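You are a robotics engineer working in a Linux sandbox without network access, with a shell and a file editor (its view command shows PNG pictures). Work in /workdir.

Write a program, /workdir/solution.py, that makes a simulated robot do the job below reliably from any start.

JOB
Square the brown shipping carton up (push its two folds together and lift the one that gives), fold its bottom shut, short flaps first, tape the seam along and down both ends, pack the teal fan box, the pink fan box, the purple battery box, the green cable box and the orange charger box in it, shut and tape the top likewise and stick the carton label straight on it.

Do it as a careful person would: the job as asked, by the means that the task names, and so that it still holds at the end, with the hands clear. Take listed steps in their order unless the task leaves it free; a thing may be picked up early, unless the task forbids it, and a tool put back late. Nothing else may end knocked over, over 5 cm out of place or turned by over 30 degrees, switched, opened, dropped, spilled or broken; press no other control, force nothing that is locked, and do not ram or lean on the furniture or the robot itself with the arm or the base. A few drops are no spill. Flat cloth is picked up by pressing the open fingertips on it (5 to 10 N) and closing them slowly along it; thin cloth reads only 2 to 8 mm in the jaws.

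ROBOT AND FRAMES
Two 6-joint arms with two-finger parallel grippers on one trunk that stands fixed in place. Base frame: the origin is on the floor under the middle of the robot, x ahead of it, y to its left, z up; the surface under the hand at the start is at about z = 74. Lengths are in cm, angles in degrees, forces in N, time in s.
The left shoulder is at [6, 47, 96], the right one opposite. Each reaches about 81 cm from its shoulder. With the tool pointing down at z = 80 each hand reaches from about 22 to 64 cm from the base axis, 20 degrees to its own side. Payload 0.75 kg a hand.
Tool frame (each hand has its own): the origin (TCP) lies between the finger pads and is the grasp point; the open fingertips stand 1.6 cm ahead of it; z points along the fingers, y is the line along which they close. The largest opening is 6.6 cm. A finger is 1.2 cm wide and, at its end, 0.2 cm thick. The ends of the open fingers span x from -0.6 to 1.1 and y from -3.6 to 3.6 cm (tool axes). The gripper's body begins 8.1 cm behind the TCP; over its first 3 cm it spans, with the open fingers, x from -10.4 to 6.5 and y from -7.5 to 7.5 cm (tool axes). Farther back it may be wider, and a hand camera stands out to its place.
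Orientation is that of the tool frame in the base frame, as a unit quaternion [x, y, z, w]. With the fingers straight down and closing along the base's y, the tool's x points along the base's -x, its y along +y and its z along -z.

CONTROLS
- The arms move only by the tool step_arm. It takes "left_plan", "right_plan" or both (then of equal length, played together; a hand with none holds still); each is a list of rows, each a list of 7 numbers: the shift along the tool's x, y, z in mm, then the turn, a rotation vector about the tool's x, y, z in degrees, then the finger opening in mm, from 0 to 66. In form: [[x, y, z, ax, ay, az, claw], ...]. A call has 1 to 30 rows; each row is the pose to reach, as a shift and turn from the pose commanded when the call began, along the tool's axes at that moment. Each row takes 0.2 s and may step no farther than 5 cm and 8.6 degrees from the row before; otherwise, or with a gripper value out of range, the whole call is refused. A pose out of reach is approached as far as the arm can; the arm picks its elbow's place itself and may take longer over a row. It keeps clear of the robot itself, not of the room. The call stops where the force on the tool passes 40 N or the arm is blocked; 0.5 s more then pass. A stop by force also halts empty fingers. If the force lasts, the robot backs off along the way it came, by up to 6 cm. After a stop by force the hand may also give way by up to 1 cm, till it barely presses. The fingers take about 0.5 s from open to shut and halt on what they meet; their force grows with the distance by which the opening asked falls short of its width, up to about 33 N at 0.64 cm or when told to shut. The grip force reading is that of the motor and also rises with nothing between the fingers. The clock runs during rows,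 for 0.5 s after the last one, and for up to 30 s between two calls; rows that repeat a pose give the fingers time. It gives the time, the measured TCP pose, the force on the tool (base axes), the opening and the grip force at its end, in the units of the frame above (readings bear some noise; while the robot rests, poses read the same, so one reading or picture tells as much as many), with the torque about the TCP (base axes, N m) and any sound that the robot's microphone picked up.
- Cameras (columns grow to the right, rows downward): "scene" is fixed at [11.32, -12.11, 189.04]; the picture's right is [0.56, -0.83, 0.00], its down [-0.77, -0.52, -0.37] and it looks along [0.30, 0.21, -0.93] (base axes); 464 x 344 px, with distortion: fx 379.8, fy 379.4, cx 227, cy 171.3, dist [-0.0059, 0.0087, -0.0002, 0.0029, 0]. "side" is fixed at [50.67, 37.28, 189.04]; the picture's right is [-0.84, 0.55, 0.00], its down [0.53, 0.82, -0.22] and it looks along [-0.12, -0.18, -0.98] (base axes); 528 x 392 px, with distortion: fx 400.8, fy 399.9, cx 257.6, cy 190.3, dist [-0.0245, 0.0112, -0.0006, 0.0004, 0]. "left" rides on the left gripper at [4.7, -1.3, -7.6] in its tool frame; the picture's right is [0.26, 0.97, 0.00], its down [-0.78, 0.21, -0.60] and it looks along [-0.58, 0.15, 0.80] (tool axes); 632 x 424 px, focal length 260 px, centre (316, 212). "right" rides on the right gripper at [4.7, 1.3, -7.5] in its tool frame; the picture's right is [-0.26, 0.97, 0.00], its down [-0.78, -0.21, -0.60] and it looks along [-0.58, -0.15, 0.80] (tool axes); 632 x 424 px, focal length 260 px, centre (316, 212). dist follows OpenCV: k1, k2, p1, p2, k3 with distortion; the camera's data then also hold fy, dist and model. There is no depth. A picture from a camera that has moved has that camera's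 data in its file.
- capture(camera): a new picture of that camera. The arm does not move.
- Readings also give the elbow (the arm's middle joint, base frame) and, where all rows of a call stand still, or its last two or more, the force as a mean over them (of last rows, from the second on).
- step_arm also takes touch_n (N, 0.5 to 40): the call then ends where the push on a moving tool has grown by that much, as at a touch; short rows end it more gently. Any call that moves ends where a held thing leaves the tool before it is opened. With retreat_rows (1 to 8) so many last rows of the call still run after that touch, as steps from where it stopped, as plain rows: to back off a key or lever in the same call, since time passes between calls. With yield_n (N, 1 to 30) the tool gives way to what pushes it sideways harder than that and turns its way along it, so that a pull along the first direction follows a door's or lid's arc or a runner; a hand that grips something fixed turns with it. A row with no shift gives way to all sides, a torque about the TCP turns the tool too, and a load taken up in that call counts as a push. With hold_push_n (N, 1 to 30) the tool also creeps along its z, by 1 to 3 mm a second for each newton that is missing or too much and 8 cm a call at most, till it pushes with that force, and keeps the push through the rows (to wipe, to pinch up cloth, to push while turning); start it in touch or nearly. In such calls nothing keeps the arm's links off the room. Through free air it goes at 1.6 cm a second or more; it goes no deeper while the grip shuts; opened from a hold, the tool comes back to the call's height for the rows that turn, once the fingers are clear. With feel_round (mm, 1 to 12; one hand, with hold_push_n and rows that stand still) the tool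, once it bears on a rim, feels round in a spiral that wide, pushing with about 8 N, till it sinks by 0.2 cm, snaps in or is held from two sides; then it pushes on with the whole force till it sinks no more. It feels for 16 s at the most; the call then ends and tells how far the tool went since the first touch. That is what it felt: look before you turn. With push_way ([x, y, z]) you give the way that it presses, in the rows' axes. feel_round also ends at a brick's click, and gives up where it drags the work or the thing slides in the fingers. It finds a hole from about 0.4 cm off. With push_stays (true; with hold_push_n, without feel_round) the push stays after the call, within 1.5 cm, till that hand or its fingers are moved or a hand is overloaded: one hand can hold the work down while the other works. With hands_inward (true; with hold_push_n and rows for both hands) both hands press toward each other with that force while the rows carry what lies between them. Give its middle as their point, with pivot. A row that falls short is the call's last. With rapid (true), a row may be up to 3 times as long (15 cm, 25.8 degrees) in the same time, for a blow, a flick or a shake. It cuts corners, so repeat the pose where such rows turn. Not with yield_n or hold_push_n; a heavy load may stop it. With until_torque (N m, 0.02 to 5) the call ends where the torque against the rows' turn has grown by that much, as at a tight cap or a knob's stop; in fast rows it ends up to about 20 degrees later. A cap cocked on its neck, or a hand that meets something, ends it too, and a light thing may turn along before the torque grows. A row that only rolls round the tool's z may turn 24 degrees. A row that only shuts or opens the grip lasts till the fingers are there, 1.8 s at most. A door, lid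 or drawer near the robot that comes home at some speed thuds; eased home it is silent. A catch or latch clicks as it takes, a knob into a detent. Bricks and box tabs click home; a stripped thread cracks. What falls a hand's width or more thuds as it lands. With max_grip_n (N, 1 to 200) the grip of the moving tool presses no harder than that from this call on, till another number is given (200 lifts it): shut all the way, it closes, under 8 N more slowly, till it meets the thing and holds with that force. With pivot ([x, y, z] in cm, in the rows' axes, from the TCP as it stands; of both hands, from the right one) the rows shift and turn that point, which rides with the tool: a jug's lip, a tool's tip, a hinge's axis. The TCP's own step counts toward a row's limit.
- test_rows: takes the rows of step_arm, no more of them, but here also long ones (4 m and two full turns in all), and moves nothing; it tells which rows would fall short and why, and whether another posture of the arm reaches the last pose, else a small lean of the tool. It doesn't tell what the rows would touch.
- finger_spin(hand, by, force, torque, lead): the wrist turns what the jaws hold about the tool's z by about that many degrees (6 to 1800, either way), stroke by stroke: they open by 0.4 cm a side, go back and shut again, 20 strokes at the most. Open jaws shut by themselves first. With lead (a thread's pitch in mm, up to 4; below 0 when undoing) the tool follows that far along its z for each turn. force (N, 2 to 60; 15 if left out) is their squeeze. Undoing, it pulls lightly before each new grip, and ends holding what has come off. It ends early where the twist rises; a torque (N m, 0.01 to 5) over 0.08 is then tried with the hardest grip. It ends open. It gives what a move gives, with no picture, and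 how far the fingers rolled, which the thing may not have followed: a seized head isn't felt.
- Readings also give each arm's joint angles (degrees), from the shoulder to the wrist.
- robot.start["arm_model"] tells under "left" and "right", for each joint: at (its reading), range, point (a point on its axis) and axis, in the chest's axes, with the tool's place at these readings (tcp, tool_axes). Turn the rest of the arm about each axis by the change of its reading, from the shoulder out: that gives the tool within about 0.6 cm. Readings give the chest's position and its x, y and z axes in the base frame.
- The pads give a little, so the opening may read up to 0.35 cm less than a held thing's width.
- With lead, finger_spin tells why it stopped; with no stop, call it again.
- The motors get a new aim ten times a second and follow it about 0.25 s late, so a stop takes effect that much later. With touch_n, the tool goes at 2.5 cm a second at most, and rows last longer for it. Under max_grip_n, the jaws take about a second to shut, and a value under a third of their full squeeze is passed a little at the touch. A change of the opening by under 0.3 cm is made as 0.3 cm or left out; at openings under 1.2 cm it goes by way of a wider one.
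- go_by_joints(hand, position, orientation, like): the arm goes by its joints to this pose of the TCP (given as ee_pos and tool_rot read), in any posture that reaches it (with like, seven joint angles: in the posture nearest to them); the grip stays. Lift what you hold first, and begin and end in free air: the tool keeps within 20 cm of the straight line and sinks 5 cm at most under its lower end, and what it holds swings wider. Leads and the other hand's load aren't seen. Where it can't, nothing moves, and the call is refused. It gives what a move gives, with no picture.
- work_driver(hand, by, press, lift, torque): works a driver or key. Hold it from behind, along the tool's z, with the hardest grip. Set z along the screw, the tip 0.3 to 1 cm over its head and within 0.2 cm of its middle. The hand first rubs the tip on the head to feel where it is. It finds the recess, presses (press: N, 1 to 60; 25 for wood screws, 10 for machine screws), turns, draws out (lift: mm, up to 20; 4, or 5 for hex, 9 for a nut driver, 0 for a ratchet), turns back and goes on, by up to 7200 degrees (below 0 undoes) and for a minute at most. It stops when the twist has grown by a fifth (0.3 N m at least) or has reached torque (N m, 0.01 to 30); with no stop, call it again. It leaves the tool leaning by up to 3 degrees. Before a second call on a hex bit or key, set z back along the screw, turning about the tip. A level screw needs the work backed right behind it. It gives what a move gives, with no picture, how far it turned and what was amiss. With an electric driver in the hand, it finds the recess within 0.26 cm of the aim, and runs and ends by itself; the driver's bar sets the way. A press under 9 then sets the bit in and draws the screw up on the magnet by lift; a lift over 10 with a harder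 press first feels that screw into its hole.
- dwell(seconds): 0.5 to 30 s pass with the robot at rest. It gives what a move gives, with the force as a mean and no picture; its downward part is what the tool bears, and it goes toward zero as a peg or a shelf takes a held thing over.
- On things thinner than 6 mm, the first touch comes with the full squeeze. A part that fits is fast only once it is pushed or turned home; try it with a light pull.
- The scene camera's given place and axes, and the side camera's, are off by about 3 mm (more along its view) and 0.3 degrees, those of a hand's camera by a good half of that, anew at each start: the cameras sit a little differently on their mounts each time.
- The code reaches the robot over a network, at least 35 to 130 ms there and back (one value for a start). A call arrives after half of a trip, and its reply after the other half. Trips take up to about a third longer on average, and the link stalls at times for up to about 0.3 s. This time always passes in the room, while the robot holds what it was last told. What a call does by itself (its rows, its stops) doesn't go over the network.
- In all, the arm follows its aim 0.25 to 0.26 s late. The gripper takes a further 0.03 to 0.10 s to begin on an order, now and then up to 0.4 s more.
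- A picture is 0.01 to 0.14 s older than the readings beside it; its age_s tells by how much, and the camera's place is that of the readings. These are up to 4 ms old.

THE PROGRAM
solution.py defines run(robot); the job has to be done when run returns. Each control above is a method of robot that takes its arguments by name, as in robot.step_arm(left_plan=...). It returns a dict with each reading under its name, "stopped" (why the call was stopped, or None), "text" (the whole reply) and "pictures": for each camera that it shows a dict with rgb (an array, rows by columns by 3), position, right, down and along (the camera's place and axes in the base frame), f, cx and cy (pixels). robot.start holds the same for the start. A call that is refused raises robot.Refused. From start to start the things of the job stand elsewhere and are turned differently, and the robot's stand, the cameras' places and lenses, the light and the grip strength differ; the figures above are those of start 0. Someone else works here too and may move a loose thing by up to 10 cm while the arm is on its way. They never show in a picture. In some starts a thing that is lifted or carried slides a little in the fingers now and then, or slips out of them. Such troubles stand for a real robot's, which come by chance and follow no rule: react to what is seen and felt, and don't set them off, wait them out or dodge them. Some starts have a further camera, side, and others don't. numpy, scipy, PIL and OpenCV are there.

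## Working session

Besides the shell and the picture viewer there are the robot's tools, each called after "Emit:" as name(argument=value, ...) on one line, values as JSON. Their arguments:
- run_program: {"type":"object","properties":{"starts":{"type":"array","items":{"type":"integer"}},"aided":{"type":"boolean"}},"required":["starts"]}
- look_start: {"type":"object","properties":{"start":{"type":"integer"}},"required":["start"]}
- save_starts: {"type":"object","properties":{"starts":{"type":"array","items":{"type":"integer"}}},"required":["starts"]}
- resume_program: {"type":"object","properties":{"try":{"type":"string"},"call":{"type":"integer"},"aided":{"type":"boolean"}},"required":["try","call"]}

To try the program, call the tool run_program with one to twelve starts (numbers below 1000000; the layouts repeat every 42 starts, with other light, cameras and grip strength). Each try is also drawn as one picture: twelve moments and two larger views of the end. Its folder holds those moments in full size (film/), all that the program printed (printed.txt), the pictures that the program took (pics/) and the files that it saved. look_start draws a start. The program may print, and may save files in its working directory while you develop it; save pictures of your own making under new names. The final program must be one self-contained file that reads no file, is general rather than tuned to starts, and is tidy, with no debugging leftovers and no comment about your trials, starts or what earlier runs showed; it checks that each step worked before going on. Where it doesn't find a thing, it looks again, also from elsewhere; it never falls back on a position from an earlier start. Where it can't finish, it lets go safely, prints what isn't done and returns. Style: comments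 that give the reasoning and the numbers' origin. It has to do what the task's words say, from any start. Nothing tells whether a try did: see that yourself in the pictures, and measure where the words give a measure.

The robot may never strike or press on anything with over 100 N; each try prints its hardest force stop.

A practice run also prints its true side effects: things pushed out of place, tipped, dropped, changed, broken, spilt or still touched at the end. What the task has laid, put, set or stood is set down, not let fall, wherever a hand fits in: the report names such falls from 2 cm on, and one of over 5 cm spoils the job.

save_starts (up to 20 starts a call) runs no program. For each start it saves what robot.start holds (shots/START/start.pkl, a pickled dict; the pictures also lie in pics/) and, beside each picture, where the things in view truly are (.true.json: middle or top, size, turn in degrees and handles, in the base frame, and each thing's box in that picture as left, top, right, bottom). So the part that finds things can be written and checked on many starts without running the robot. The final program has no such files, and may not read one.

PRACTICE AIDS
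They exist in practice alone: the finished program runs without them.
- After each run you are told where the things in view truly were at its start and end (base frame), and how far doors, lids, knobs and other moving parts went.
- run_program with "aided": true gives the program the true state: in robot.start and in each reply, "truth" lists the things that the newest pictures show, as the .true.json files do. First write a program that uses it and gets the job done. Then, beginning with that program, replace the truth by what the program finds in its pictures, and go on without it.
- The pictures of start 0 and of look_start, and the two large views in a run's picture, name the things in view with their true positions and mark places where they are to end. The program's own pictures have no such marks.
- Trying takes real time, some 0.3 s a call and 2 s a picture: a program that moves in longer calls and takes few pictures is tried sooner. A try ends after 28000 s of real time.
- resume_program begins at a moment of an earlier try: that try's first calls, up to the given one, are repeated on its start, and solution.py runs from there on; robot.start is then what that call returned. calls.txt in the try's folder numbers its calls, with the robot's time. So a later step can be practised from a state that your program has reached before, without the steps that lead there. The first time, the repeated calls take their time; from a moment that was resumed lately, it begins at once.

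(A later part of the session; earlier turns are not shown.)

```bash
cd /workdir; cat src/2_eyes.py src/3_things.py
```

```text
# ---------------------------------------------------------------------------------------------
# Seeing
# ---------------------------------------------------------------------------------------------

def block(size, centre=(0, 0, 0)):
    """Points along the edges of a box."""
    grid = np.array(list(itertools.product((-1, -0.5, 0, 0.5, 1), repeat=3)))
    return grid[(np.abs(grid) == 1).sum(1) >= 2] * size / 2 + centre


def disc(radius, centre):
    return np.array([vec(cos(a), sin(a), 0) * radius + centre for a in range(0, 360, 20)])


def placed(place, *parts):
    return [place() + part @ place.axes.T for part in parts]


class View:
    """A picture with its camera's pose, and its pixels sorted by colour."""

    def __init__(self, picture, white):
        self.rgb = picture["rgb"]
        self.position = vec(*picture["position"])
        self.axes = np.column_stack([picture["right"], picture["down"], picture["along"]])
        self.focal = vec(picture["f"], picture.get("fy", picture["f"]))
        self.centre = vec(picture["cx"], picture["cy"])
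        self.lens = picture.get("dist", np.zeros(5))
        self.white = white
        self.masks, self.sums = {}, {}

    def project(self, points):
        """Pixel coordinates (a pixel's middle is at .5) and depth."""
        local = (points - self.position) @ self.axes
        x, y = (local[:, :2] / np.maximum(local[:, 2:], 0.1)).T
        k1, k2, p1, p2, k3 = self.lens
        r = np.minimum(x * x + y * y, 1.5)
        scale = 1 + r * (k1 + r * (k2 + r * k3))
        bent = np.column_stack([x * scale + 2 * p1 * x * y + p2 * (r + 2 * x * x),
                                y * scale + p1 * (r + 2 * y * y) + 2 * p2 * x * y])
        return bent * self.focal + self.centre, local[:, 2]

    def sample(self, image, points):
        """The image's values at these points (rows by columns by 3); 0 where they are out of view."""
        pixels, depth = self.project(points.reshape(-1, 3))
        pixels[depth < 2] = -10
        pixels = (np.clip(pixels, -10, 2000) - 0.5).astype(np.float32).reshape(*points.shape[:2], 2)
        return cv2.remap(image.astype(np.float32), pixels, None, cv2.INTER_LINEAR)

    @property
    def balanced(self):
        return cv2.GaussianBlur((self.rgb / self.white).astype(np.float32), (0, 0), 0.6)

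    def mask(self, *colours):
        """Pixels of any of these colours. The hue bands lie midway between the things' own hues."""
        if not self.masks:
            hue, saturation, value = cv2.split(cv2.cvtColor(self.balanced, cv2.COLOR_RGB2HSV))
            coloured = (saturation > 0.24) & (saturation * value > 0.06)
            # The teal box is only some 20 degrees off the table's hue, so that is taken from the picture.
            teal = np.median(np.r_[hue[coloured & (hue > 140) & (hue < 175)], [163] * 500]) + 9
            bands = dict(red=(352, 373), brown=(13, 55), green=(65, 138), table=(138, teal), teal=(teal, 200),
                         purple=(245, 300), pink=(300, 352))
            self.masks = {name: coloured & ((hue - a) % 360 < b - a) for name, (a, b) in bands.items()}
            self.masks["orange"] = self.masks["brown"] & (hue < 29) & (saturation > 0.44)
            self.masks["white"] = ~coloured & (value > 0.62)
            self.masks["dark"] = ~coloured & (value <= 0.62)
            self.masks["none"] = np.zeros_like(coloured)
        return np.any([self.masks[colour] for colour in colours], axis=0)

    def votes(self, paint):
        """+1 on the thing's colours, -1 on those that it cannot have, 0 on what may hide it."""
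        return self.mask(*paint[0]).astype(np.float32) - self.mask(*paint[1])

    def covered(self, paint, part):
        """The sum of the votes inside the outline of a convex part, to a fraction of a pixel."""
        if paint not in self.sums:
            self.sums[paint] = np.pad(np.cumsum(self.votes(paint), axis=1), ((0, 0), (1, 1)))
        sums = self.sums[paint]
        pixels, depth = self.project(part)
        if (depth > 2).sum() < 3:
            return 0.0
        a = cv2.convexHull(pixels[depth > 2].astype(np.float32))[:, 0].astype(float)
        b = np.roll(a, 1, axis=0)
        y = np.arange(max(0, np.ceil(a[:, 1].min() * 2 - 0.5)), min(len(sums) * 2, a[:, 1].max() * 2 - 0.5)) / 2 + 0.25
        share = (y[:, None] - a[:, 1]) / (b[:, 1] - a[:, 1] + 1e-9)
        x, crosses = a[:, 0] + share * (b[:, 0] - a[:, 0]), (share >= 0) & (share <= 1)
        ends = np.clip([np.where(crosses, x, 1e4).min(1), np.where(crosses, x, -1e4).max(1)], 0, sums.shape[1] - 2)
        row, column = y.astype(int), ends.astype(int)
        at_ends = sums[row, column] + (ends - column) * (sums[row, column + 1] - sums[row, column])
        return float((at_ends[1] - at_ends[0]).sum() / 2)


def fit(views, paint, shape, guess, spread):
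    """The numbers for which the outline of shape(*numbers) covers the thing's colours best.

    `spread` is how far each number may be from its guess: a coarse scan of that range keeps the
    simplex search that follows off a neighbour's edge.
    """
    guess, spread = vec(*guess), vec(*spread)

    def cost(scaled):
        parts = shape(*(guess + scaled * spread))
        return 1e-3 * scaled @ scaled - sum(view.covered(paint, part) for view in views for part in parts)

    best = np.zeros(len(guess))
    for width in (1.0, 0.4):
        for axis in np.eye(len(guess)):
            best = min((best + axis * k for k in np.linspace(-width, width, 9)), key=cost)
    for size in (0.2, 0.05):
        best = minimize(cost, best, method="Nelder-Mead", options=dict(
            initial_simplex=np.vstack([best, best + size * np.eye(len(guess))]), xatol=0.004, fatol=1e9)).x
    return guess + best * spread


def evidence(views, paint, parts):
    """The share of the known pixels in the outline that are the thing's, and how many cm2 these are."""
    good = bad = area = 0.0
    for view in views:
        own = sum(view.covered((paint[0], ("none",)), part) for part in parts)
        good, bad = good + own, bad - sum(view.covered((("none",), paint[1]), part) for part in parts)
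        area = max(area, own * (np.linalg.norm(parts[0].mean(0) - view.position) / view.focal[0]) ** 2)
    return good / max(good + bad, 1), area


class Eyes:
    """Takes pictures and puts their cameras where they truly are."""

    def __init__(self, robot, arms):
        self.robot, self.arms = robot, arms
        self.white = {name: self.white_of(picture["rgb"]) for name, picture in robot.start["pictures"].items()}
        self.fixed = [name for name in self.white if name not in ("left", "right")]
        self.shift = {name: np.zeros(2) for name in self.fixed}

    @staticmethod
    def white_of(rgb):
        """A camera's white: the brightest of the nearly grey pixels, which are paper or wall."""
        pixels = rgb.reshape(-1, 3).astype(float)
        grey = pixels[pixels.min(1) > 0.72 * pixels.max(1)]
        low, high = np.percentile(grey.sum(1), [88, 98])
        return grey[(grey.sum(1) >= low) & (grey.sum(1) <= high)].mean(0)

    def picture(self, name):
        return self.robot.capture(camera=name)["pictures"][name]

    def room(self):
        """New views from the fixed cameras."""
        views = [View(self.picture(name), self.white[name]) for name in self.fixed]
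        for name, view in zip(self.fixed, views):
            view.centre += self.shift[name]
        return views

    def line_up(self, views, paint, parts):
        """Shifts the fixed cameras' pictures so that they show these parts where the hands see them."""
        for name, view in zip(self.fixed, views):
            def shape(right, down):
                slope = view.axes[:, :2] @ (vec(right, down) / view.focal)
                return [part + np.outer((part - view.position) @ view.axes[:, 2], slope) for part in parts]
            self.shift[name] = np.clip(fit([view], paint, shape, (0, 0), (5, 5)), -8, 8)
            view.centre += self.shift[name]

    def hand(self, arm):
        view = View(self.picture(arm.name), self.white[arm.name])
        view.position, view.axes = self.true_camera(arm, arm.angles, view, arm.offset, arm.mount)
        return view

    @staticmethod
    def true_camera(arm, angles, view, offset, mount):
        (read, read_axes), (true, true_axes) = arm.forward(angles), arm.forward(angles + offset)
        change = true_axes @ read_axes.T
        return true + change @ (view.position - read) + true_axes @ mount[:3], change @ view.axes @ turned(mount[3:])

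    # Postures in which both hand cameras see the leaflet ahead, with the wrists bent so differently
    # that each joint's offset shows.
    CALIBRATION_POSTURES = np.array([[65, -25, 143, -76, 47, 91], [52, 8, 89, -29, 49, 18], [25, -2, 113, 56, 32, -74],
                                     [70, -29, 143, -90, 34, -83], [82, 1, 122, -72, 73, -43]], float)
    # Expected size of the six offsets and of the camera's shift and turn, from the robot's description.
    CALIBRATION_SPREAD = vec(1.5, 0.4, 0.4, 2.5, 2.5, 2.5, 0.17, 0.17, 0.17, 0.17, 0.17, 0.17)

    def calibrate(self):
        """Finds the joints' offsets as those with which the rays to the same specks meet."""
        shots = []
        for posture in self.CALIBRATION_POSTURES:
            self.arms.move({arm: Way(*arm.forward(posture), OPEN, at=TCP) for arm in self.arms.both},
                           step=4, turn=8, swing=True, hold=1)
            for arm in self.arms.both:
                shots.append((arm, arm.angles, View(self.picture(arm.name), self.white[arm.name])))
        unknowns = self.adjust(shots, *self.match(shots))
        for arm, values in zip(self.arms.both, unknowns.reshape(2, 12)):
            arm.offset, arm.mount = values[:6], values[6:]
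            arm.aim, arm.wanted = arm.aim + arm.offset, arm.wanted + arm.offset
            arm.way = Way(*arm.forward(arm.aim), OPEN, at=TCP)
            self.white[arm.name] = np.median([self.white_of(v.rgb) for a, _, v in shots if a is arm], axis=0)

    @staticmethod
    def match(shots):
        """Specks seen in three or more shots: for each sighting its speck, its shot and its ray's slopes."""
        sift, matcher = cv2.SIFT_create(contrastThreshold=0.02, enable_precise_upscale=True), cv2.BFMatcher()
        slopes, looks = [], []
        for _, _, view in shots:
            points, look = sift.detectAndCompute(cv2.cvtColor(view.rgb, cv2.COLOR_RGB2GRAY), None)
            slopes.append((np.array([p.pt for p in points]) + 0.5 - view.centre) / view.focal)
            looks.append(np.sqrt(look / look.sum(1, keepdims=True)))
        groups = {}
        for i, j in itertools.combinations(range(len(shots)), 2):
            pairs = np.array([(m.queryIdx, m.trainIdx) for m, second in matcher.knnMatch(looks[i], looks[j], k=2)
                              if m.distance < 0.75 * second.distance]).reshape(-1, 2).astype(int)
            # Specks on the fingers stay put in the picture and tell nothing.
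            pairs = pairs[np.linalg.norm(slopes[i][pairs[:, 0]] - slopes[j][pairs[:, 1]], axis=1) > 0.01]
            if len(pairs) < 12:
                continue
            _, agree = cv2.findEssentialMat(slopes[i][pairs[:, 0]], slopes[j][pairs[:, 1]], np.eye(3),
                                            cv2.RANSAC, 0.999, 0.003)
            if agree is not None and agree.sum() >= 12:
                for a, b in pairs[agree.ravel() > 0]:
                    group = groups.get((i, a), frozenset({(i, a)})) | groups.get((j, b), frozenset({(j, b)}))
                    groups.update(dict.fromkeys(group, group))
        tracks = [g for g in set(groups.values()) if 3 <= len(g) == len({shot for shot, _ in g})]
        if len(tracks) < 30:
            raise Trouble("the hand cameras show too little to calibrate the arms by")
        seen = np.array([(k, shot, *slopes[shot][point]) for k, track in enumerate(tracks) for shot, point in track])
        return seen[:, 0].astype(int), seen[:, 1].astype(int), seen[:, 2:]

    def adjust(self, shots, speck, shot, slopes):
        """Bundle adjustment by Gauss-Newton steps; `width` is the miss (a slope) beyond which a sighting fades."""
        spread = np.tile(self.CALIBRATION_SPREAD, 2)
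        unknowns = np.zeros(24)

        def cameras(values):
            own = dict(zip(self.arms.both, values.reshape(2, 12)))
            poses = [self.true_camera(arm, angles, view, own[arm][:6], own[arm][6:]) for arm, angles, view in shots]
            return np.array([p for p, _ in poses])[shot], np.array([a for _, a in poses])[shot]

        def misses(origin, axes, points):
            local = np.einsum("nji,nj->ni", axes, points[speck] - origin)
            depth = np.maximum(local[:, 2:], 3)
            return local[:, :2] / depth - slopes, depth

        def per_speck(values):
            total = np.zeros((speck.max() + 1, *values.shape[1:]))
            np.add.at(total, speck, values)
            return total

        for width in vec(25, 15, 10, 6, 4, 3, 2, 2, 1.5, 1, 1, 1) / 260:
            origin, axes = cameras(unknowns)
            rays = np.einsum("nij,nj->ni", axes, np.c_[slopes, np.ones(len(slopes))])
            across = np.eye(3) - rays[:, :, None] * rays[:, None, :] / (rays ** 2).sum(1)[:, None, None]
            trust = np.ones(len(rays))
            for _ in range(5):
                weighted = across * (trust + 1e-6)[:, None, None]
                points = np.linalg.solve(per_speck(weighted) + 1e-9 * np.eye(3), per_speck(weighted @ origin[..., None]))[..., 0]
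                miss, depth = misses(origin, axes, points)
                trust = (depth[:, 0] > 12) / (1 + (miss ** 2).sum(1) / width ** 2) ** 2
            weight = (np.sqrt(trust * (per_speck(trust)[speck] > 1.5)) / (width / 2))[:, None, None]
            by_point = weight * np.stack([misses(origin, axes, points + 1e-3 * d)[0] - miss for d in np.eye(3)], 2) / 1e-3
            by_unknown = weight * np.stack([misses(*cameras(unknowns + 1e-3 * d), points)[0] - miss
                                            for d in np.eye(24)], 2) / 1e-3
            # The specks' own places are solved for and taken out (Schur complement).
            rest = np.concatenate([by_unknown, weight * miss[..., None]], axis=2)
            transposed = by_point.transpose(0, 2, 1)
            follow = np.linalg.solve(per_speck(transposed @ by_point) + 1e-6 * np.eye(3), per_speck(transposed @ rest))
            rest = (rest - by_point @ follow[speck]).reshape(-1, 25)
            unknowns -= np.linalg.solve(rest[:, :24].T @ rest[:, :24] + np.diag(spread ** -2),
                                        rest[:, :24].T @ rest[:, 24] + unknowns / spread ** 2)
        if (trust > 0.25).mean() < 0.4:
            raise Trouble("the hand cameras' pictures do not agree with one another")
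        return unknowns


# ---------------------------------------------------------------------------------------------
# The things. Sizes are measured on them; each has its own frame, with heights above the table.
# ---------------------------------------------------------------------------------------------

def table_grid(height):
    """Points a cm apart over the part of the table that the hands reach."""
    x, y = np.meshgrid(np.arange(14.0, 76), np.arange(-56.0, 70), indexing="ij")
    return np.dstack([x, y, np.full_like(x, TABLE + height)])


@dataclass(frozen=True)
class Thing:
    name: str
    paint: tuple        # its colours, and those that show where it is not
    parts: tuple        # its coloured parts, each a convex cloud of points
    patch: float        # half the width of the first part, by which it is sought
    area: float         # cm2 of its colours that a clear view shows at least
    period: float = 180
    share: float = 0.75  # of the outline that has its colours at least

    def shape(self, x, y, yaw):
        return placed(Place(x, y, yaw), *self.parts)

    def refine(self, views, guess, spread=(2, 2, 8)):
        """Its place near the guess, or None if what is there does not look like it."""
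        x, y, yaw = fit(views, self.paint, self.shape, (guess.x, guess.y, guess.yaw), spread)
        share, area = evidence(views, self.paint, self.shape(x, y, yaw))
        return Place(x, y, wrap(yaw, self.period)) if share > self.share and area > self.area else None

    def search(self, views, allowed=lambda points: True):
        """Its place anywhere on the table. Steep views count most, as low ones smear it along their line."""
        middle = self.parts[0].mean(0)
        grid = table_grid(middle[2])
        seen = sum(view.sample(view.mask(*self.paint[0]), grid) * view.axes[2, 2] ** 2 for view in views)
        spots = cv2.GaussianBlur(seen, (0, 0), self.patch) - cv2.GaussianBlur(seen, (0, 0), 2 * self.patch)
        spots *= allowed(grid)
        for _ in range(3):
            spot = grid[np.unravel_index(spots.argmax(), spots.shape)]
            guesses = [Place(*spot[:2], yaw).moved(*-middle[:2]) for yaw in np.arange(0, self.period, 6)]
            guess = max(guesses, key=lambda g: sum(view.covered(self.paint, part) for view in views
                                                   for part in placed(g, *self.parts)))
            place = self.refine(views, guess, (1 + self.patch, 1 + self.patch, 15))
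            if place:
                return place
            spots[np.linalg.norm(grid - spot, axis=2) < 2 * self.patch] = 0
        return None


def standing(size):
    return block(vec(*size), (0, 0, size[2] / 2))


FAN, SMALL, CHARGER = (18.4, 5.9, 6.6), (7.2, 4.0, 2.4), (7.0, 4.2, 3.4)
SIZES = dict(teal=FAN, pink=FAN, purple=SMALL, green=SMALL, orange=CHARGER)
BOXES = {colour: Thing(colour + " box", ((colour,), ("table",)), (standing(size),), size[1] / 2,
                       0.25 * size[0] * size[1]) for colour, size in SIZES.items()}

CARD = ("brown",), ("table", "white")
FLAT_CARTON = Thing("flat carton", CARD, (standing((28.4, 42.7, 1.1)),), 10, 400)

# The tape gun lies on its side, x from the handle to the nose; its roll's hub and its handle are red.
GUN = Thing("tape gun", (("red",), ("table", "brown", "white")),
            (disc(3.7, (3.63, 0.85, 5.3)), block(vec(13.0, 2.15, 2.85), (-8.85, -1.8, 2.85))), 3, 35, 360)

LABEL_SIZE, LABEL_HEIGHT = vec(11.4, 7.6, 0), 7.5
LABEL = Thing("label", (("white",), ("table", "dark")), (block(LABEL_SIZE, (0, 0, LABEL_HEIGHT)),), 3, 40)

# The squared carton, x across it and y along its seams: half its outer size, and its panels.
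WIDE, LONG, WALL, FLAP = 9.35, 12.9, 10.1, 9.15
BOARD = 0.35  # the card's thickness; the folds lie in its inner face


def upper_edge(side, angle):
    """Of the carton lying open toward the robot, its end walls at `angle` to the table (90 is square)."""
    across = 2 * (WIDE - BOARD)
    return vec(0, side * (LONG - BOARD + BOARD * sin(angle)) - across * cos(angle), 2 * BOARD + across * sin(angle))


def tube(x, y, yaw, angle):
    section = [vec(0, LONG, 0), vec(0, -LONG, 0), upper_edge(1, angle), upper_edge(-1, angle)]
    return placed(Place(x, y, yaw), np.array([p + X * k * (WALL / 2 + FLAP) for p in section for k in (-1, 0, 1)]))


def carton(height, share=0.75):
    """The square carton with an outline this high, as its flaps stand."""
    return Thing("carton", CARD, (standing((2 * WIDE, 2 * LONG, height)),), 8, 200, share=share)


@dataclass(frozen=True)
class Block:
    """Something to keep clear of."""
    place: Place
    size: tuple

    def gap(self, points):
        beyond = np.abs(self.place.local(points)) - vec(*self.size) * (0.5, 0.5, 1)
        return np.linalg.norm(np.maximum(beyond, 0), axis=-1) + np.minimum(beyond.max(-1), 0)


def gun_blocks(gun):
    """Handle, roll (as an eight-pointed star within its circle's reach) and nose."""
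    return [Block(gun.moved(-8.0, -1.2), (14.8, 3.4, 4.3)), Block(gun.moved(12.5, -3.6), (5.7, 5.2, 5.6)),
            *(Block(gun.moved(3.63, 0.85, a), (10.9, 4.5, 5.8)) for a in (0, 45, 90, 135))]


def feeder_block(label):
    return Block(label.moved(2.6), (11.8, 12.0, LABEL_HEIGHT))
```

```bash
cd /workdir; cat src/4_bench.py src/5_carton.py
```

```text
# ---------------------------------------------------------------------------------------------
# The bench: what stands where
# ---------------------------------------------------------------------------------------------

def looking(target, axes, distance):
    """Has the target in the half of the hand camera's picture that the fingers leave free."""
    return Way(target, axes, OPEN, at=vec(4.7, 0, -7.6) + distance * vec(-sin(17), 0, cos(17)))


class Bench:
    """Finds the things and keeps their places."""

    def __init__(self, robot):
        self.arms = Arms(robot)
        self.eyes = Eyes(robot, self.arms)
        self.left, self.right = self.both = self.arms.both
        self.move = self.arms.move
        self.carton = self.angle = self.spot = self.gun = self.label = None
        self.boxes = {}

    def lookout(self, arm, back=0):
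        """High and to the side of the carton, looking at it and hiding little from the fixed cameras."""
        return looking(vec(37, 4, 80), pointing(-70 * arm.side, 62), 47 + back)

    def withdraw(self, *arms):
        self.move({arm: self.lookout(arm) for arm in arms}, step=4, turn=8, swing=True)

    def views(self, *arms):
        return self.eyes.room() + [self.eyes.hand(arm) for arm in arms]

    def sweep(self, arm):
        """Views of this arm's side of the table from above, for what the fixed cameras miss."""
        for x, y in ((33, 40), (50, 36), (42, 20)):
            self.move({arm: looking(vec(x, y * arm.side, TABLE), DOWN, 42)}, step=4, turn=8, swing=True)
            yield self.eyes.hand(arm)

    def seek(self, thing, arm, views, allowed=lambda points: True):
        """The thing's place, if need be after looking from elsewhere."""
        place = thing.search(views, allowed)
        if place is None:
            views = list(self.sweep(arm))
            place = thing.search(views + self.eyes.room(), allowed)
            self.withdraw(arm)
        if place is None:
            raise Trouble(f"the {thing.name} is nowhere to be seen")
        return place

    def seek_box(self, colour, views):
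        """The orange box is nearly the colour of the carton and of the leaflet's drawings; it is not sought there."""
        def allowed(points):
            beside = (np.abs(self.carton.local(points)[..., :2]) > self.footprint).any(-1)
            return (beside & (points[..., 1] > 8) & ((points[..., 0] < self.far) | (points[..., 1] > 28))
                    if colour == "orange" else points[..., 1] > -15)
        return self.seek(BOXES[colour], self.left, views, allowed)

    def seek_gun(self, views):
        return self.seek(GUN, self.right, views, lambda points: points[..., 1] < 5)

    def seek_label(self, views):
        return self.seek(LABEL, self.right, views, lambda points: points[..., 1] < -18)

    def survey(self):
        """Calibrates the arms, lines the fixed cameras up with them on the flat carton, and finds all things."""
        self.arms.zero()
        self.eyes.calibrate()
        self.withdraw(*self.both)
        views = self.views(*self.both)
        rough = self.seek(FLAT_CARTON, self.right, views)
        self.carton, self.footprint = FLAT_CARTON.refine(views[-2:], rough) or rough, (15, 22)
        self.eyes.line_up(views, CARD, placed(self.carton, *FLAT_CARTON.parts))
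        self.move({arm: looking(vec(41, 38 * arm.side, TABLE), DOWN, 45) for arm in self.both},
                  step=4, turn=8, swing=True)
        views += [self.eyes.hand(arm) for arm in self.both]
        self.measure_table(views)
        self.gun, self.label = self.seek_gun(views), self.seek_label(views)
        self.boxes = {colour: self.seek_box(colour, views) for colour in BOXES}
        self.withdraw(*self.both)

    def measure_table(self, views):
        """The table's near edge, and the foot of the leaflet behind the carton."""
        grid = table_grid(0)
        green = np.max([view.sample(view.mask("table"), grid) for view in views[-2:]], axis=0)
        self.near = grid[np.argmax(green.mean(1) > 0.1), 0, 0]
        steepest = min(views[:len(self.eyes.fixed)], key=lambda view: view.axes[2, 2])
        paper = cv2.blur(steepest.sample(steepest.mask("white"), grid), (9, 3)) > 0.6
        paper &= (grid[..., 0] > 45) & (np.abs(grid[..., 1] - 5) < 20)
        self.far = grid[paper, 0].min(initial=76)

    def gap(self, points):
        """How far each point is from the loose things and the leaflet."""
        blocks = [*gun_blocks(self.gun), feeder_block(self.label),
                  *(Block(place, SIZES[colour]) for colour, place in self.boxes.items())]
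        return np.min([self.far - points[..., 0], *(b.gap(points) for b in blocks)], axis=0)

    def roomiest(self, places, points, margin, cost):
        """Of these places the cheapest at which the points keep their margin, or come nearest to it."""
        turns = {yaw: points @ rot(Z, yaw).T for yaw in {place.yaw for place in places}}
        lack = np.maximum(margin - self.gap(np.array([turns[p.yaw] + (p.x, p.y, TABLE) for p in places])), 0).max(1)
        best = np.argmin(20 * lack + [cost(place) for place in places])
        print('roomiest', places[best], lack[best])
        return places[best]

    def find_carton(self, thing, *arms, spread=(3, 3, 10)):
        """Looks where the carton was left, then as far around as someone may have moved it."""
        for attempt in range(3):
            views = self.views(*arms)
            place = thing.refine(views, self.carton, spread)
            if place is None or place.distance(self.carton) > 3:
                place = thing.refine(views, thing.refine(views, self.carton, (12, 12, 30)) or self.carton, spread)
            if place:
                self.carton = replace(place, yaw=self.carton.yaw + wrap(place.yaw - self.carton.yaw, 180))
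                return views
            if arms:
                self.move({arm: self.lookout(arm, 3 + 3 * attempt) for arm in arms}, swing=True)
        raise Trouble("the carton does not look as it should by now")

    def approach(self, arm, thing, place, hover, seek):
        """Hovers over the thing until a look from there finds it right under the hand."""
        for attempt in range(5):
            self.move({arm: hover(place)}, step=4, swing=True)
            self.arms.settle(arm)
            found = thing.refine([self.eyes.hand(arm)], place)
            print('approach', thing.name, place, found)
            if found and found.distance(place) < 1.5:
                hover(found)
                return found
            if found is None:
                self.withdraw(arm)
            place = found or seek(self.views(arm))
        raise Trouble(f"the {thing.name} is not found from near by")


# ---------------------------------------------------------------------------------------------
# Squaring, turning and tumbling the carton
# ---------------------------------------------------------------------------------------------

FLAT_HALF = 21.4  # from the flat carton's middle to a fold


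def finger(side):
    """The end of one open finger, in the tool's axes."""
    return vec(0, side * OPEN / 2, 1.6)


class Handler(Bench):

    def make_room(self):
        """Slides the flat carton under two fingertips to where the hands fit in beside its folds."""
        hands = np.array([(x, side * (FLAT_HALF + out), z) for x in (-1.5, 0, 1.5)
                          for side, out, z in ((1, 1.4, 0), (1, 3.4, 3), (1, 5.6, 6.4), (-1, 1.4, 0), (-1, 3.6, 5.6))])
        rim = np.array([(x, y, 0.5) for x in np.linspace(-14.2, 14.2, 13) for y in np.linspace(-FLAT_HALF, FLAT_HALF, 19)
                        if abs(x) > 14 or abs(y) > 21])

        def cost(place):
            effort = 0.3 * place.distance(now) + 0.02 * abs(place.yaw - now.yaw) + (4 + 3 * attempt) * (place != now)
            reach = max(place.x - 45, 0) + 2 * max(max(self.near + 11, 33) - place.x, 0)
            return effort + reach + 0.5 * max(abs(place.yaw) - 7, 0)

        def tip(arm, place, height, push=0 * Z):
            return Way(place(0, 13 * arm.side, height), DOWN, 0, push)

        for attempt in range(3):
            now = self.carton
            goal = self.roomiest([Place(now.x + dx, now.y + dy, now.yaw * share) for dx in range(-12, 9)
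                                  for dy in np.arange(-9, 9.1, 0.5) for share in (0, 0.25, 0.5, 0.75, 1)],
                                 np.r_[hands, rim], 0.4, cost)
            if goal == now:
                return
            self.move({arm: tip(arm, now, 12) for arm in self.both}, swing=True)
            self.move({arm: tip(arm, now, 3) for arm in self.both})
            # The table's friction, about half the push, is added along the way.
            drag = {arm: 2.5 * unit(tip(arm, goal, 0).point - tip(arm, now, 0).point) - 5 * Z for arm in self.both}
            self.move({arm: [tip(arm, now, 1, -5 * Z), tip(arm, goal, 1, drag[arm]), tip(arm, goal, 1),
                             tip(arm, goal, 4), tip(arm, goal, 12)] for arm in self.both}, step=1)
            self.withdraw(*self.both)
            self.carton = goal
            self.find_carton(FLAT_CARTON, *self.both, spread=(6, 6, 15))

    def on_edge(self, floor, angle, push=(0, 0), off=(0, 0)):
        """The open right hand astride the tube's upper edge: one pad beside it, one fingertip on top.

        `floor` is the wall that lies on the table; `push` and `off` are inward and upward.
        """
        tilt = np.interp(angle, (10, 30), (18, 24))
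        depth = OPEN * sin(tilt)
        return Way(floor(*upper_edge(-1, angle) + (0, off[0] + depth * sin(tilt), off[1] - depth)),
                   floor.axes @ rot(X, tilt) @ DOWN, OPEN, floor.axes @ vec(0, *push), finger(-1))

    def at_fold(self, floor, angle, push, off=0.0, height=0.0):
        """The left fingers as a stop at the fold that stays down, leaning clear of the rising wall."""
        return Way(floor(0, LONG - 0.1 + off, height + np.interp(angle, (10, 40), (0, 0.5))),
                   floor.axes @ rot(X, -max(19, angle - 50)) @ DOWN, 0, floor.axes @ vec(0, -push, -push / 8))

    def prise(self, force):
        """Pushes the folds together and lifts the right one; tells whether the carton gave.

        Flat, it is close to a dead centre: it opens only if the long walls take the push, so the
        left fingers lean until their tip meets the lower layer and the right ones bear on the upper.
        """
        floor = self.carton.moved(0, FLAT_HALF - LONG + BOARD)

        def go(*stations, **how):
            self.move({self.left: [self.at_fold(floor, *station) for station in stations],
                       self.right: [Way(floor(*upper_edge(-1, angle) + (0, 0.3 - off, height - 1.3)),
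                                        floor.axes @ rot(X, 3 + 0.5 * angle) @ DOWN, 0, floor.axes @ Y * push)
                                    for angle, push, off, height in stations]}, **how)

        go((2, 0, 1, 12), swing=True)
        go((2, 0, 1, 3))
        self.arms.settle(*self.both)
        go((2, 0, 1, -0.1), (2, 2, 0, -0.1), (2, 8, 0, 0), (2, force, 0, 0), (8, force, 0, 0), step=0.6, hold=2)
        go((12, 18, 0, 0), (17, 14, 0, 0), (25, 10, 0, 0), (45, 6, 0, 0), step=0.8)
        # Opened to 45 degrees, the folds are 2.8 cm closer than those of a carton lifted flat.
        opened = np.linalg.norm(self.left.here().point - self.right.here().point) < 2 * FLAT_HALF - 1.6
        if opened:
            go((62, 5, 0, 0), (45, 2, 0, 0), (30, 0, 0, 0), (15, 0, 1.3, 0), step=1.5, touching=True)
            self.move({self.right: self.right.way.shifted(7 * Z)})
            self.carton = floor
        else:
            go((25, 6, 0, 0), (2, 6, 0, 0), (2, 0, 1, 0), (2, 0, 1, 12), step=1.5)
            self.withdraw(*self.both)
        return opened

    def open_up(self, sagged):
        """Raises the tube against the left fingers, sliding it along to give them room, and holds it."""
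        floor = self.carton
        for height, swing in ((9, True), (-0.2, False)):
            self.move({self.left: self.at_fold(floor, sagged, 0, 0.8, height),
                       self.right: self.on_edge(floor, sagged, off=(-1, height))}, step=2, swing=swing, touching=not swing)
        slide = np.clip(floor.y - 3, 0, 16.5)
        stations = [(floor.moved(0, np.interp(angle, (max(sagged, 25), 80), (0, -slide))), angle, 5)
                    for angle in np.linspace(sagged, 80, 6)]
        self.move({self.left: [self.at_fold(*station) for station in stations],
                   self.right: [self.on_edge(at, angle, (push, 0), (0, 0.3)) for at, angle, push in stations]},
                  step=1, turn=4)
        self.carton = stations[-1][0]
        self.move({self.right: self.on_edge(self.carton, 80, (3, -8))})
        aside = self.at_fold(self.carton, 80, 0, 3, 3)
        self.move({self.left: [self.at_fold(self.carton, 80, 0, 1.5, 1.5), aside, aside.shifted(19 * Z)]})

    def overbend(self, start):
        """The left fingertips lean the tube over to the folds' limit of 135 degrees and let the card set.

        Held there for some seconds, it springs back by just the 45 degrees to square.
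        """
        def on_top(angle, push=0.0, height=0.0):
            return Way(self.carton(*upper_edge(1, angle) + (0, -5, height)), self.carton.axes @ DOWN, 0, -push * Z)

        self.move({self.left: on_top(start, 0, 4)}, swing=True)
        self.move({self.left: on_top(start, 7)}, step=1)
        if self.right.way.push.any():
            self.move({self.right: [self.on_edge(self.carton, start, off=off) for off in ((-1, 1), (-5, 7))]})
        self.move({self.left: [on_top(a, np.interp(a, (100, 125), (7, 2))) for a in np.linspace(start, 137, 8)]}, step=1)
        self.arms.wait(6)
        self.move({self.left: [*(on_top(a, 2) for a in np.linspace(135, 93, 6)), on_top(93, 0, 1), on_top(93, 0, 6)]}, step=1)
        self.withdraw(*self.both)

    def find_tube(self):
        views = self.views(*self.both)
        numbers = self.carton.x, self.carton.y, self.carton.yaw, 80
        for spread in ((8, 8, 15, 70), (2, 2, 5, 10)):
            numbers = fit(views, CARD, tube, numbers, spread)
        self.carton, self.angle = Place(*numbers[:3]), numbers[3]
        print('tube', np.round(numbers, 1))

    def square(self):
        for force in (22, 26, 28, 28):
            self.find_carton(FLAT_CARTON, *self.both)
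            self.make_room()
            if self.prise(force):
                break
        else:
            raise Trouble("the flat carton does not open")
        self.angle = 11
        for _ in range(4):
            if self.angle < 65:
                self.open_up(self.angle)
            self.overbend(80 if self.angle < 65 else self.angle)
            self.find_tube()
            if abs(self.angle - 90) < 9:
                return
        raise Trouble("the carton does not stay square")

    def on_flap_edge(self, arm, place, foot, pitch, height, claw, back=0.0, angle=90):
        """A hand at the short flap that faces the robot while the carton lies; at a pitch of 90 it stands.

        `foot` is how far the carton reaches from its walls' middle to the end that it will stand on.
        The hands are nearly level and high on the flaps: so they pass over the robot's base plate
        at first, and are still within reach at the end.
        """
        frame, skew = place.axes @ rot(Y, pitch), rot(X, angle - 90)
        middle = place(0, 0, WIDE * cos(pitch) + foot * sin(pitch) + height)
        point = vec(2.6 - WALL / 2 - FLAP, arm.side * (LONG - BOARD / 2), -WIDE) + skew @ Z * (WIDE + 6.6)
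        return Way(middle + frame @ point, frame @ skew @ pointing(0, 4), claw, at=TCP).backed(back)

    def choose_spot(self, foot):
        """Where the standing carton is worked on: well on the table, in reach and with room to turn it."""
        def cost(place):
            beyond = self.right.solve(self.on_flap_edge(self.right, place, foot, 90, 0.5, 0)) is None
            return 0.3 * abs(place.y - 4) + 0.4 * place.x + 6 * max(self.near + 10.2 - place.x, 0) + 100 * beyond

        self.spot = self.roomiest([Place(x, y) for x in np.arange(34, 45, 0.5) for y in np.arange(-4, 14, 0.5)],
                                  np.r_[disc(16.2, (0, 0, 0.5)), disc(17.5, (0, 0, 6))], 0.5, cost)

    def stand_up(self, foot):
        """Pinches the short flaps of the lying carton and tips it, near side up, onto the spot."""
        start = self.carton

        def go(*stations, **how):
            self.move({arm: [self.on_flap_edge(arm, place, foot, *rest) for place, *rest in stations]
                       for arm in self.both}, **how)

        go((start, 0, 8, 5, 6, self.angle), swing=True)
        go((start, 0, 0, 5, 6, self.angle))
        go((start, 0, 0, 5, 0, self.angle), step=1.5)
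        self.arms.grip(0, *self.both)
        go((start, 0, 1.5, 0), *((start.toward(self.spot, pitch / 90), pitch, np.interp(pitch, (75, 90), (1.5, 0.4)), 0)
                                 for pitch in range(10, 91, 10)), step=2, turn=6)
        go((self.spot, 90, -0.3, 0), step=0.4, hold=2, touching=True)
        self.arms.grip(4, *self.both)
        self.move({arm: [replace(arm.way.shifted(vec(-4, 0, 0.5)), axes=pointing(0, 80)),
                         replace(arm.way.shifted(vec(-6, 0, 6)), axes=pointing(0, 65))] for arm in self.both}, step=2)
        self.withdraw(*self.both)
        self.carton = self.spot

    def stand_on_head(self):
        self.choose_spot(WALL / 2 + FLAP)
        self.stand_up(WALL / 2 + FLAP)
        self.find_carton(carton(WALL + 2 * FLAP, 0.4), *self.both)

    def lay_over(self):
        """Tips the carton, taped end away from the robot, onto its side; its end walls now bear a squeeze."""
        start, half = self.carton, (WALL + FLAP + BOARD) / 2
        goal = Place(self.spot.x + 1, self.spot.y)

        def station(arm, pitch, height, out=0.0, push=0.0):
            place = start.toward(goal, min(pitch / 40, 1))
            frame, outward = place.axes @ rot(Y, pitch), place.axes @ Y * arm.side
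            middle = place(0, 0, (WALL / 2 + FLAP) * cos(pitch) + WIDE * sin(pitch) + height)
            return Way(middle + frame @ vec(-5, 0, 0.6) + outward * (LONG + out),
                       place.axes @ rot(X, 6 * arm.side) @ rot(Y, pitch + 10) @ pointing(-90 * arm.side, 0),
                       OPEN, -push * outward, vec(0, 0, 1.6))

        def go(*stations, **how):
            self.move({arm: [station(arm, *numbers) for numbers in stations] for arm in self.both}, **how)

        go((0, 8, 4), swing=True)
        go((0, 0, 3))
        go((0, 0, 0), (0, 0, 0, 10), step=0.8, hold=1)
        go((0, 3, 0, 10), step=1.2)
        go(*((pitch, 3, 0, 10) for pitch in range(10, 91, 10)), step=2)
        go((90, -0.5, 0, 10), step=1, hold=1)
        go((90, 0, 0.5), (90, 0, 3), step=1.2)
        go((90, 15, 6))
        self.withdraw(*self.both)
        self.carton = goal
```

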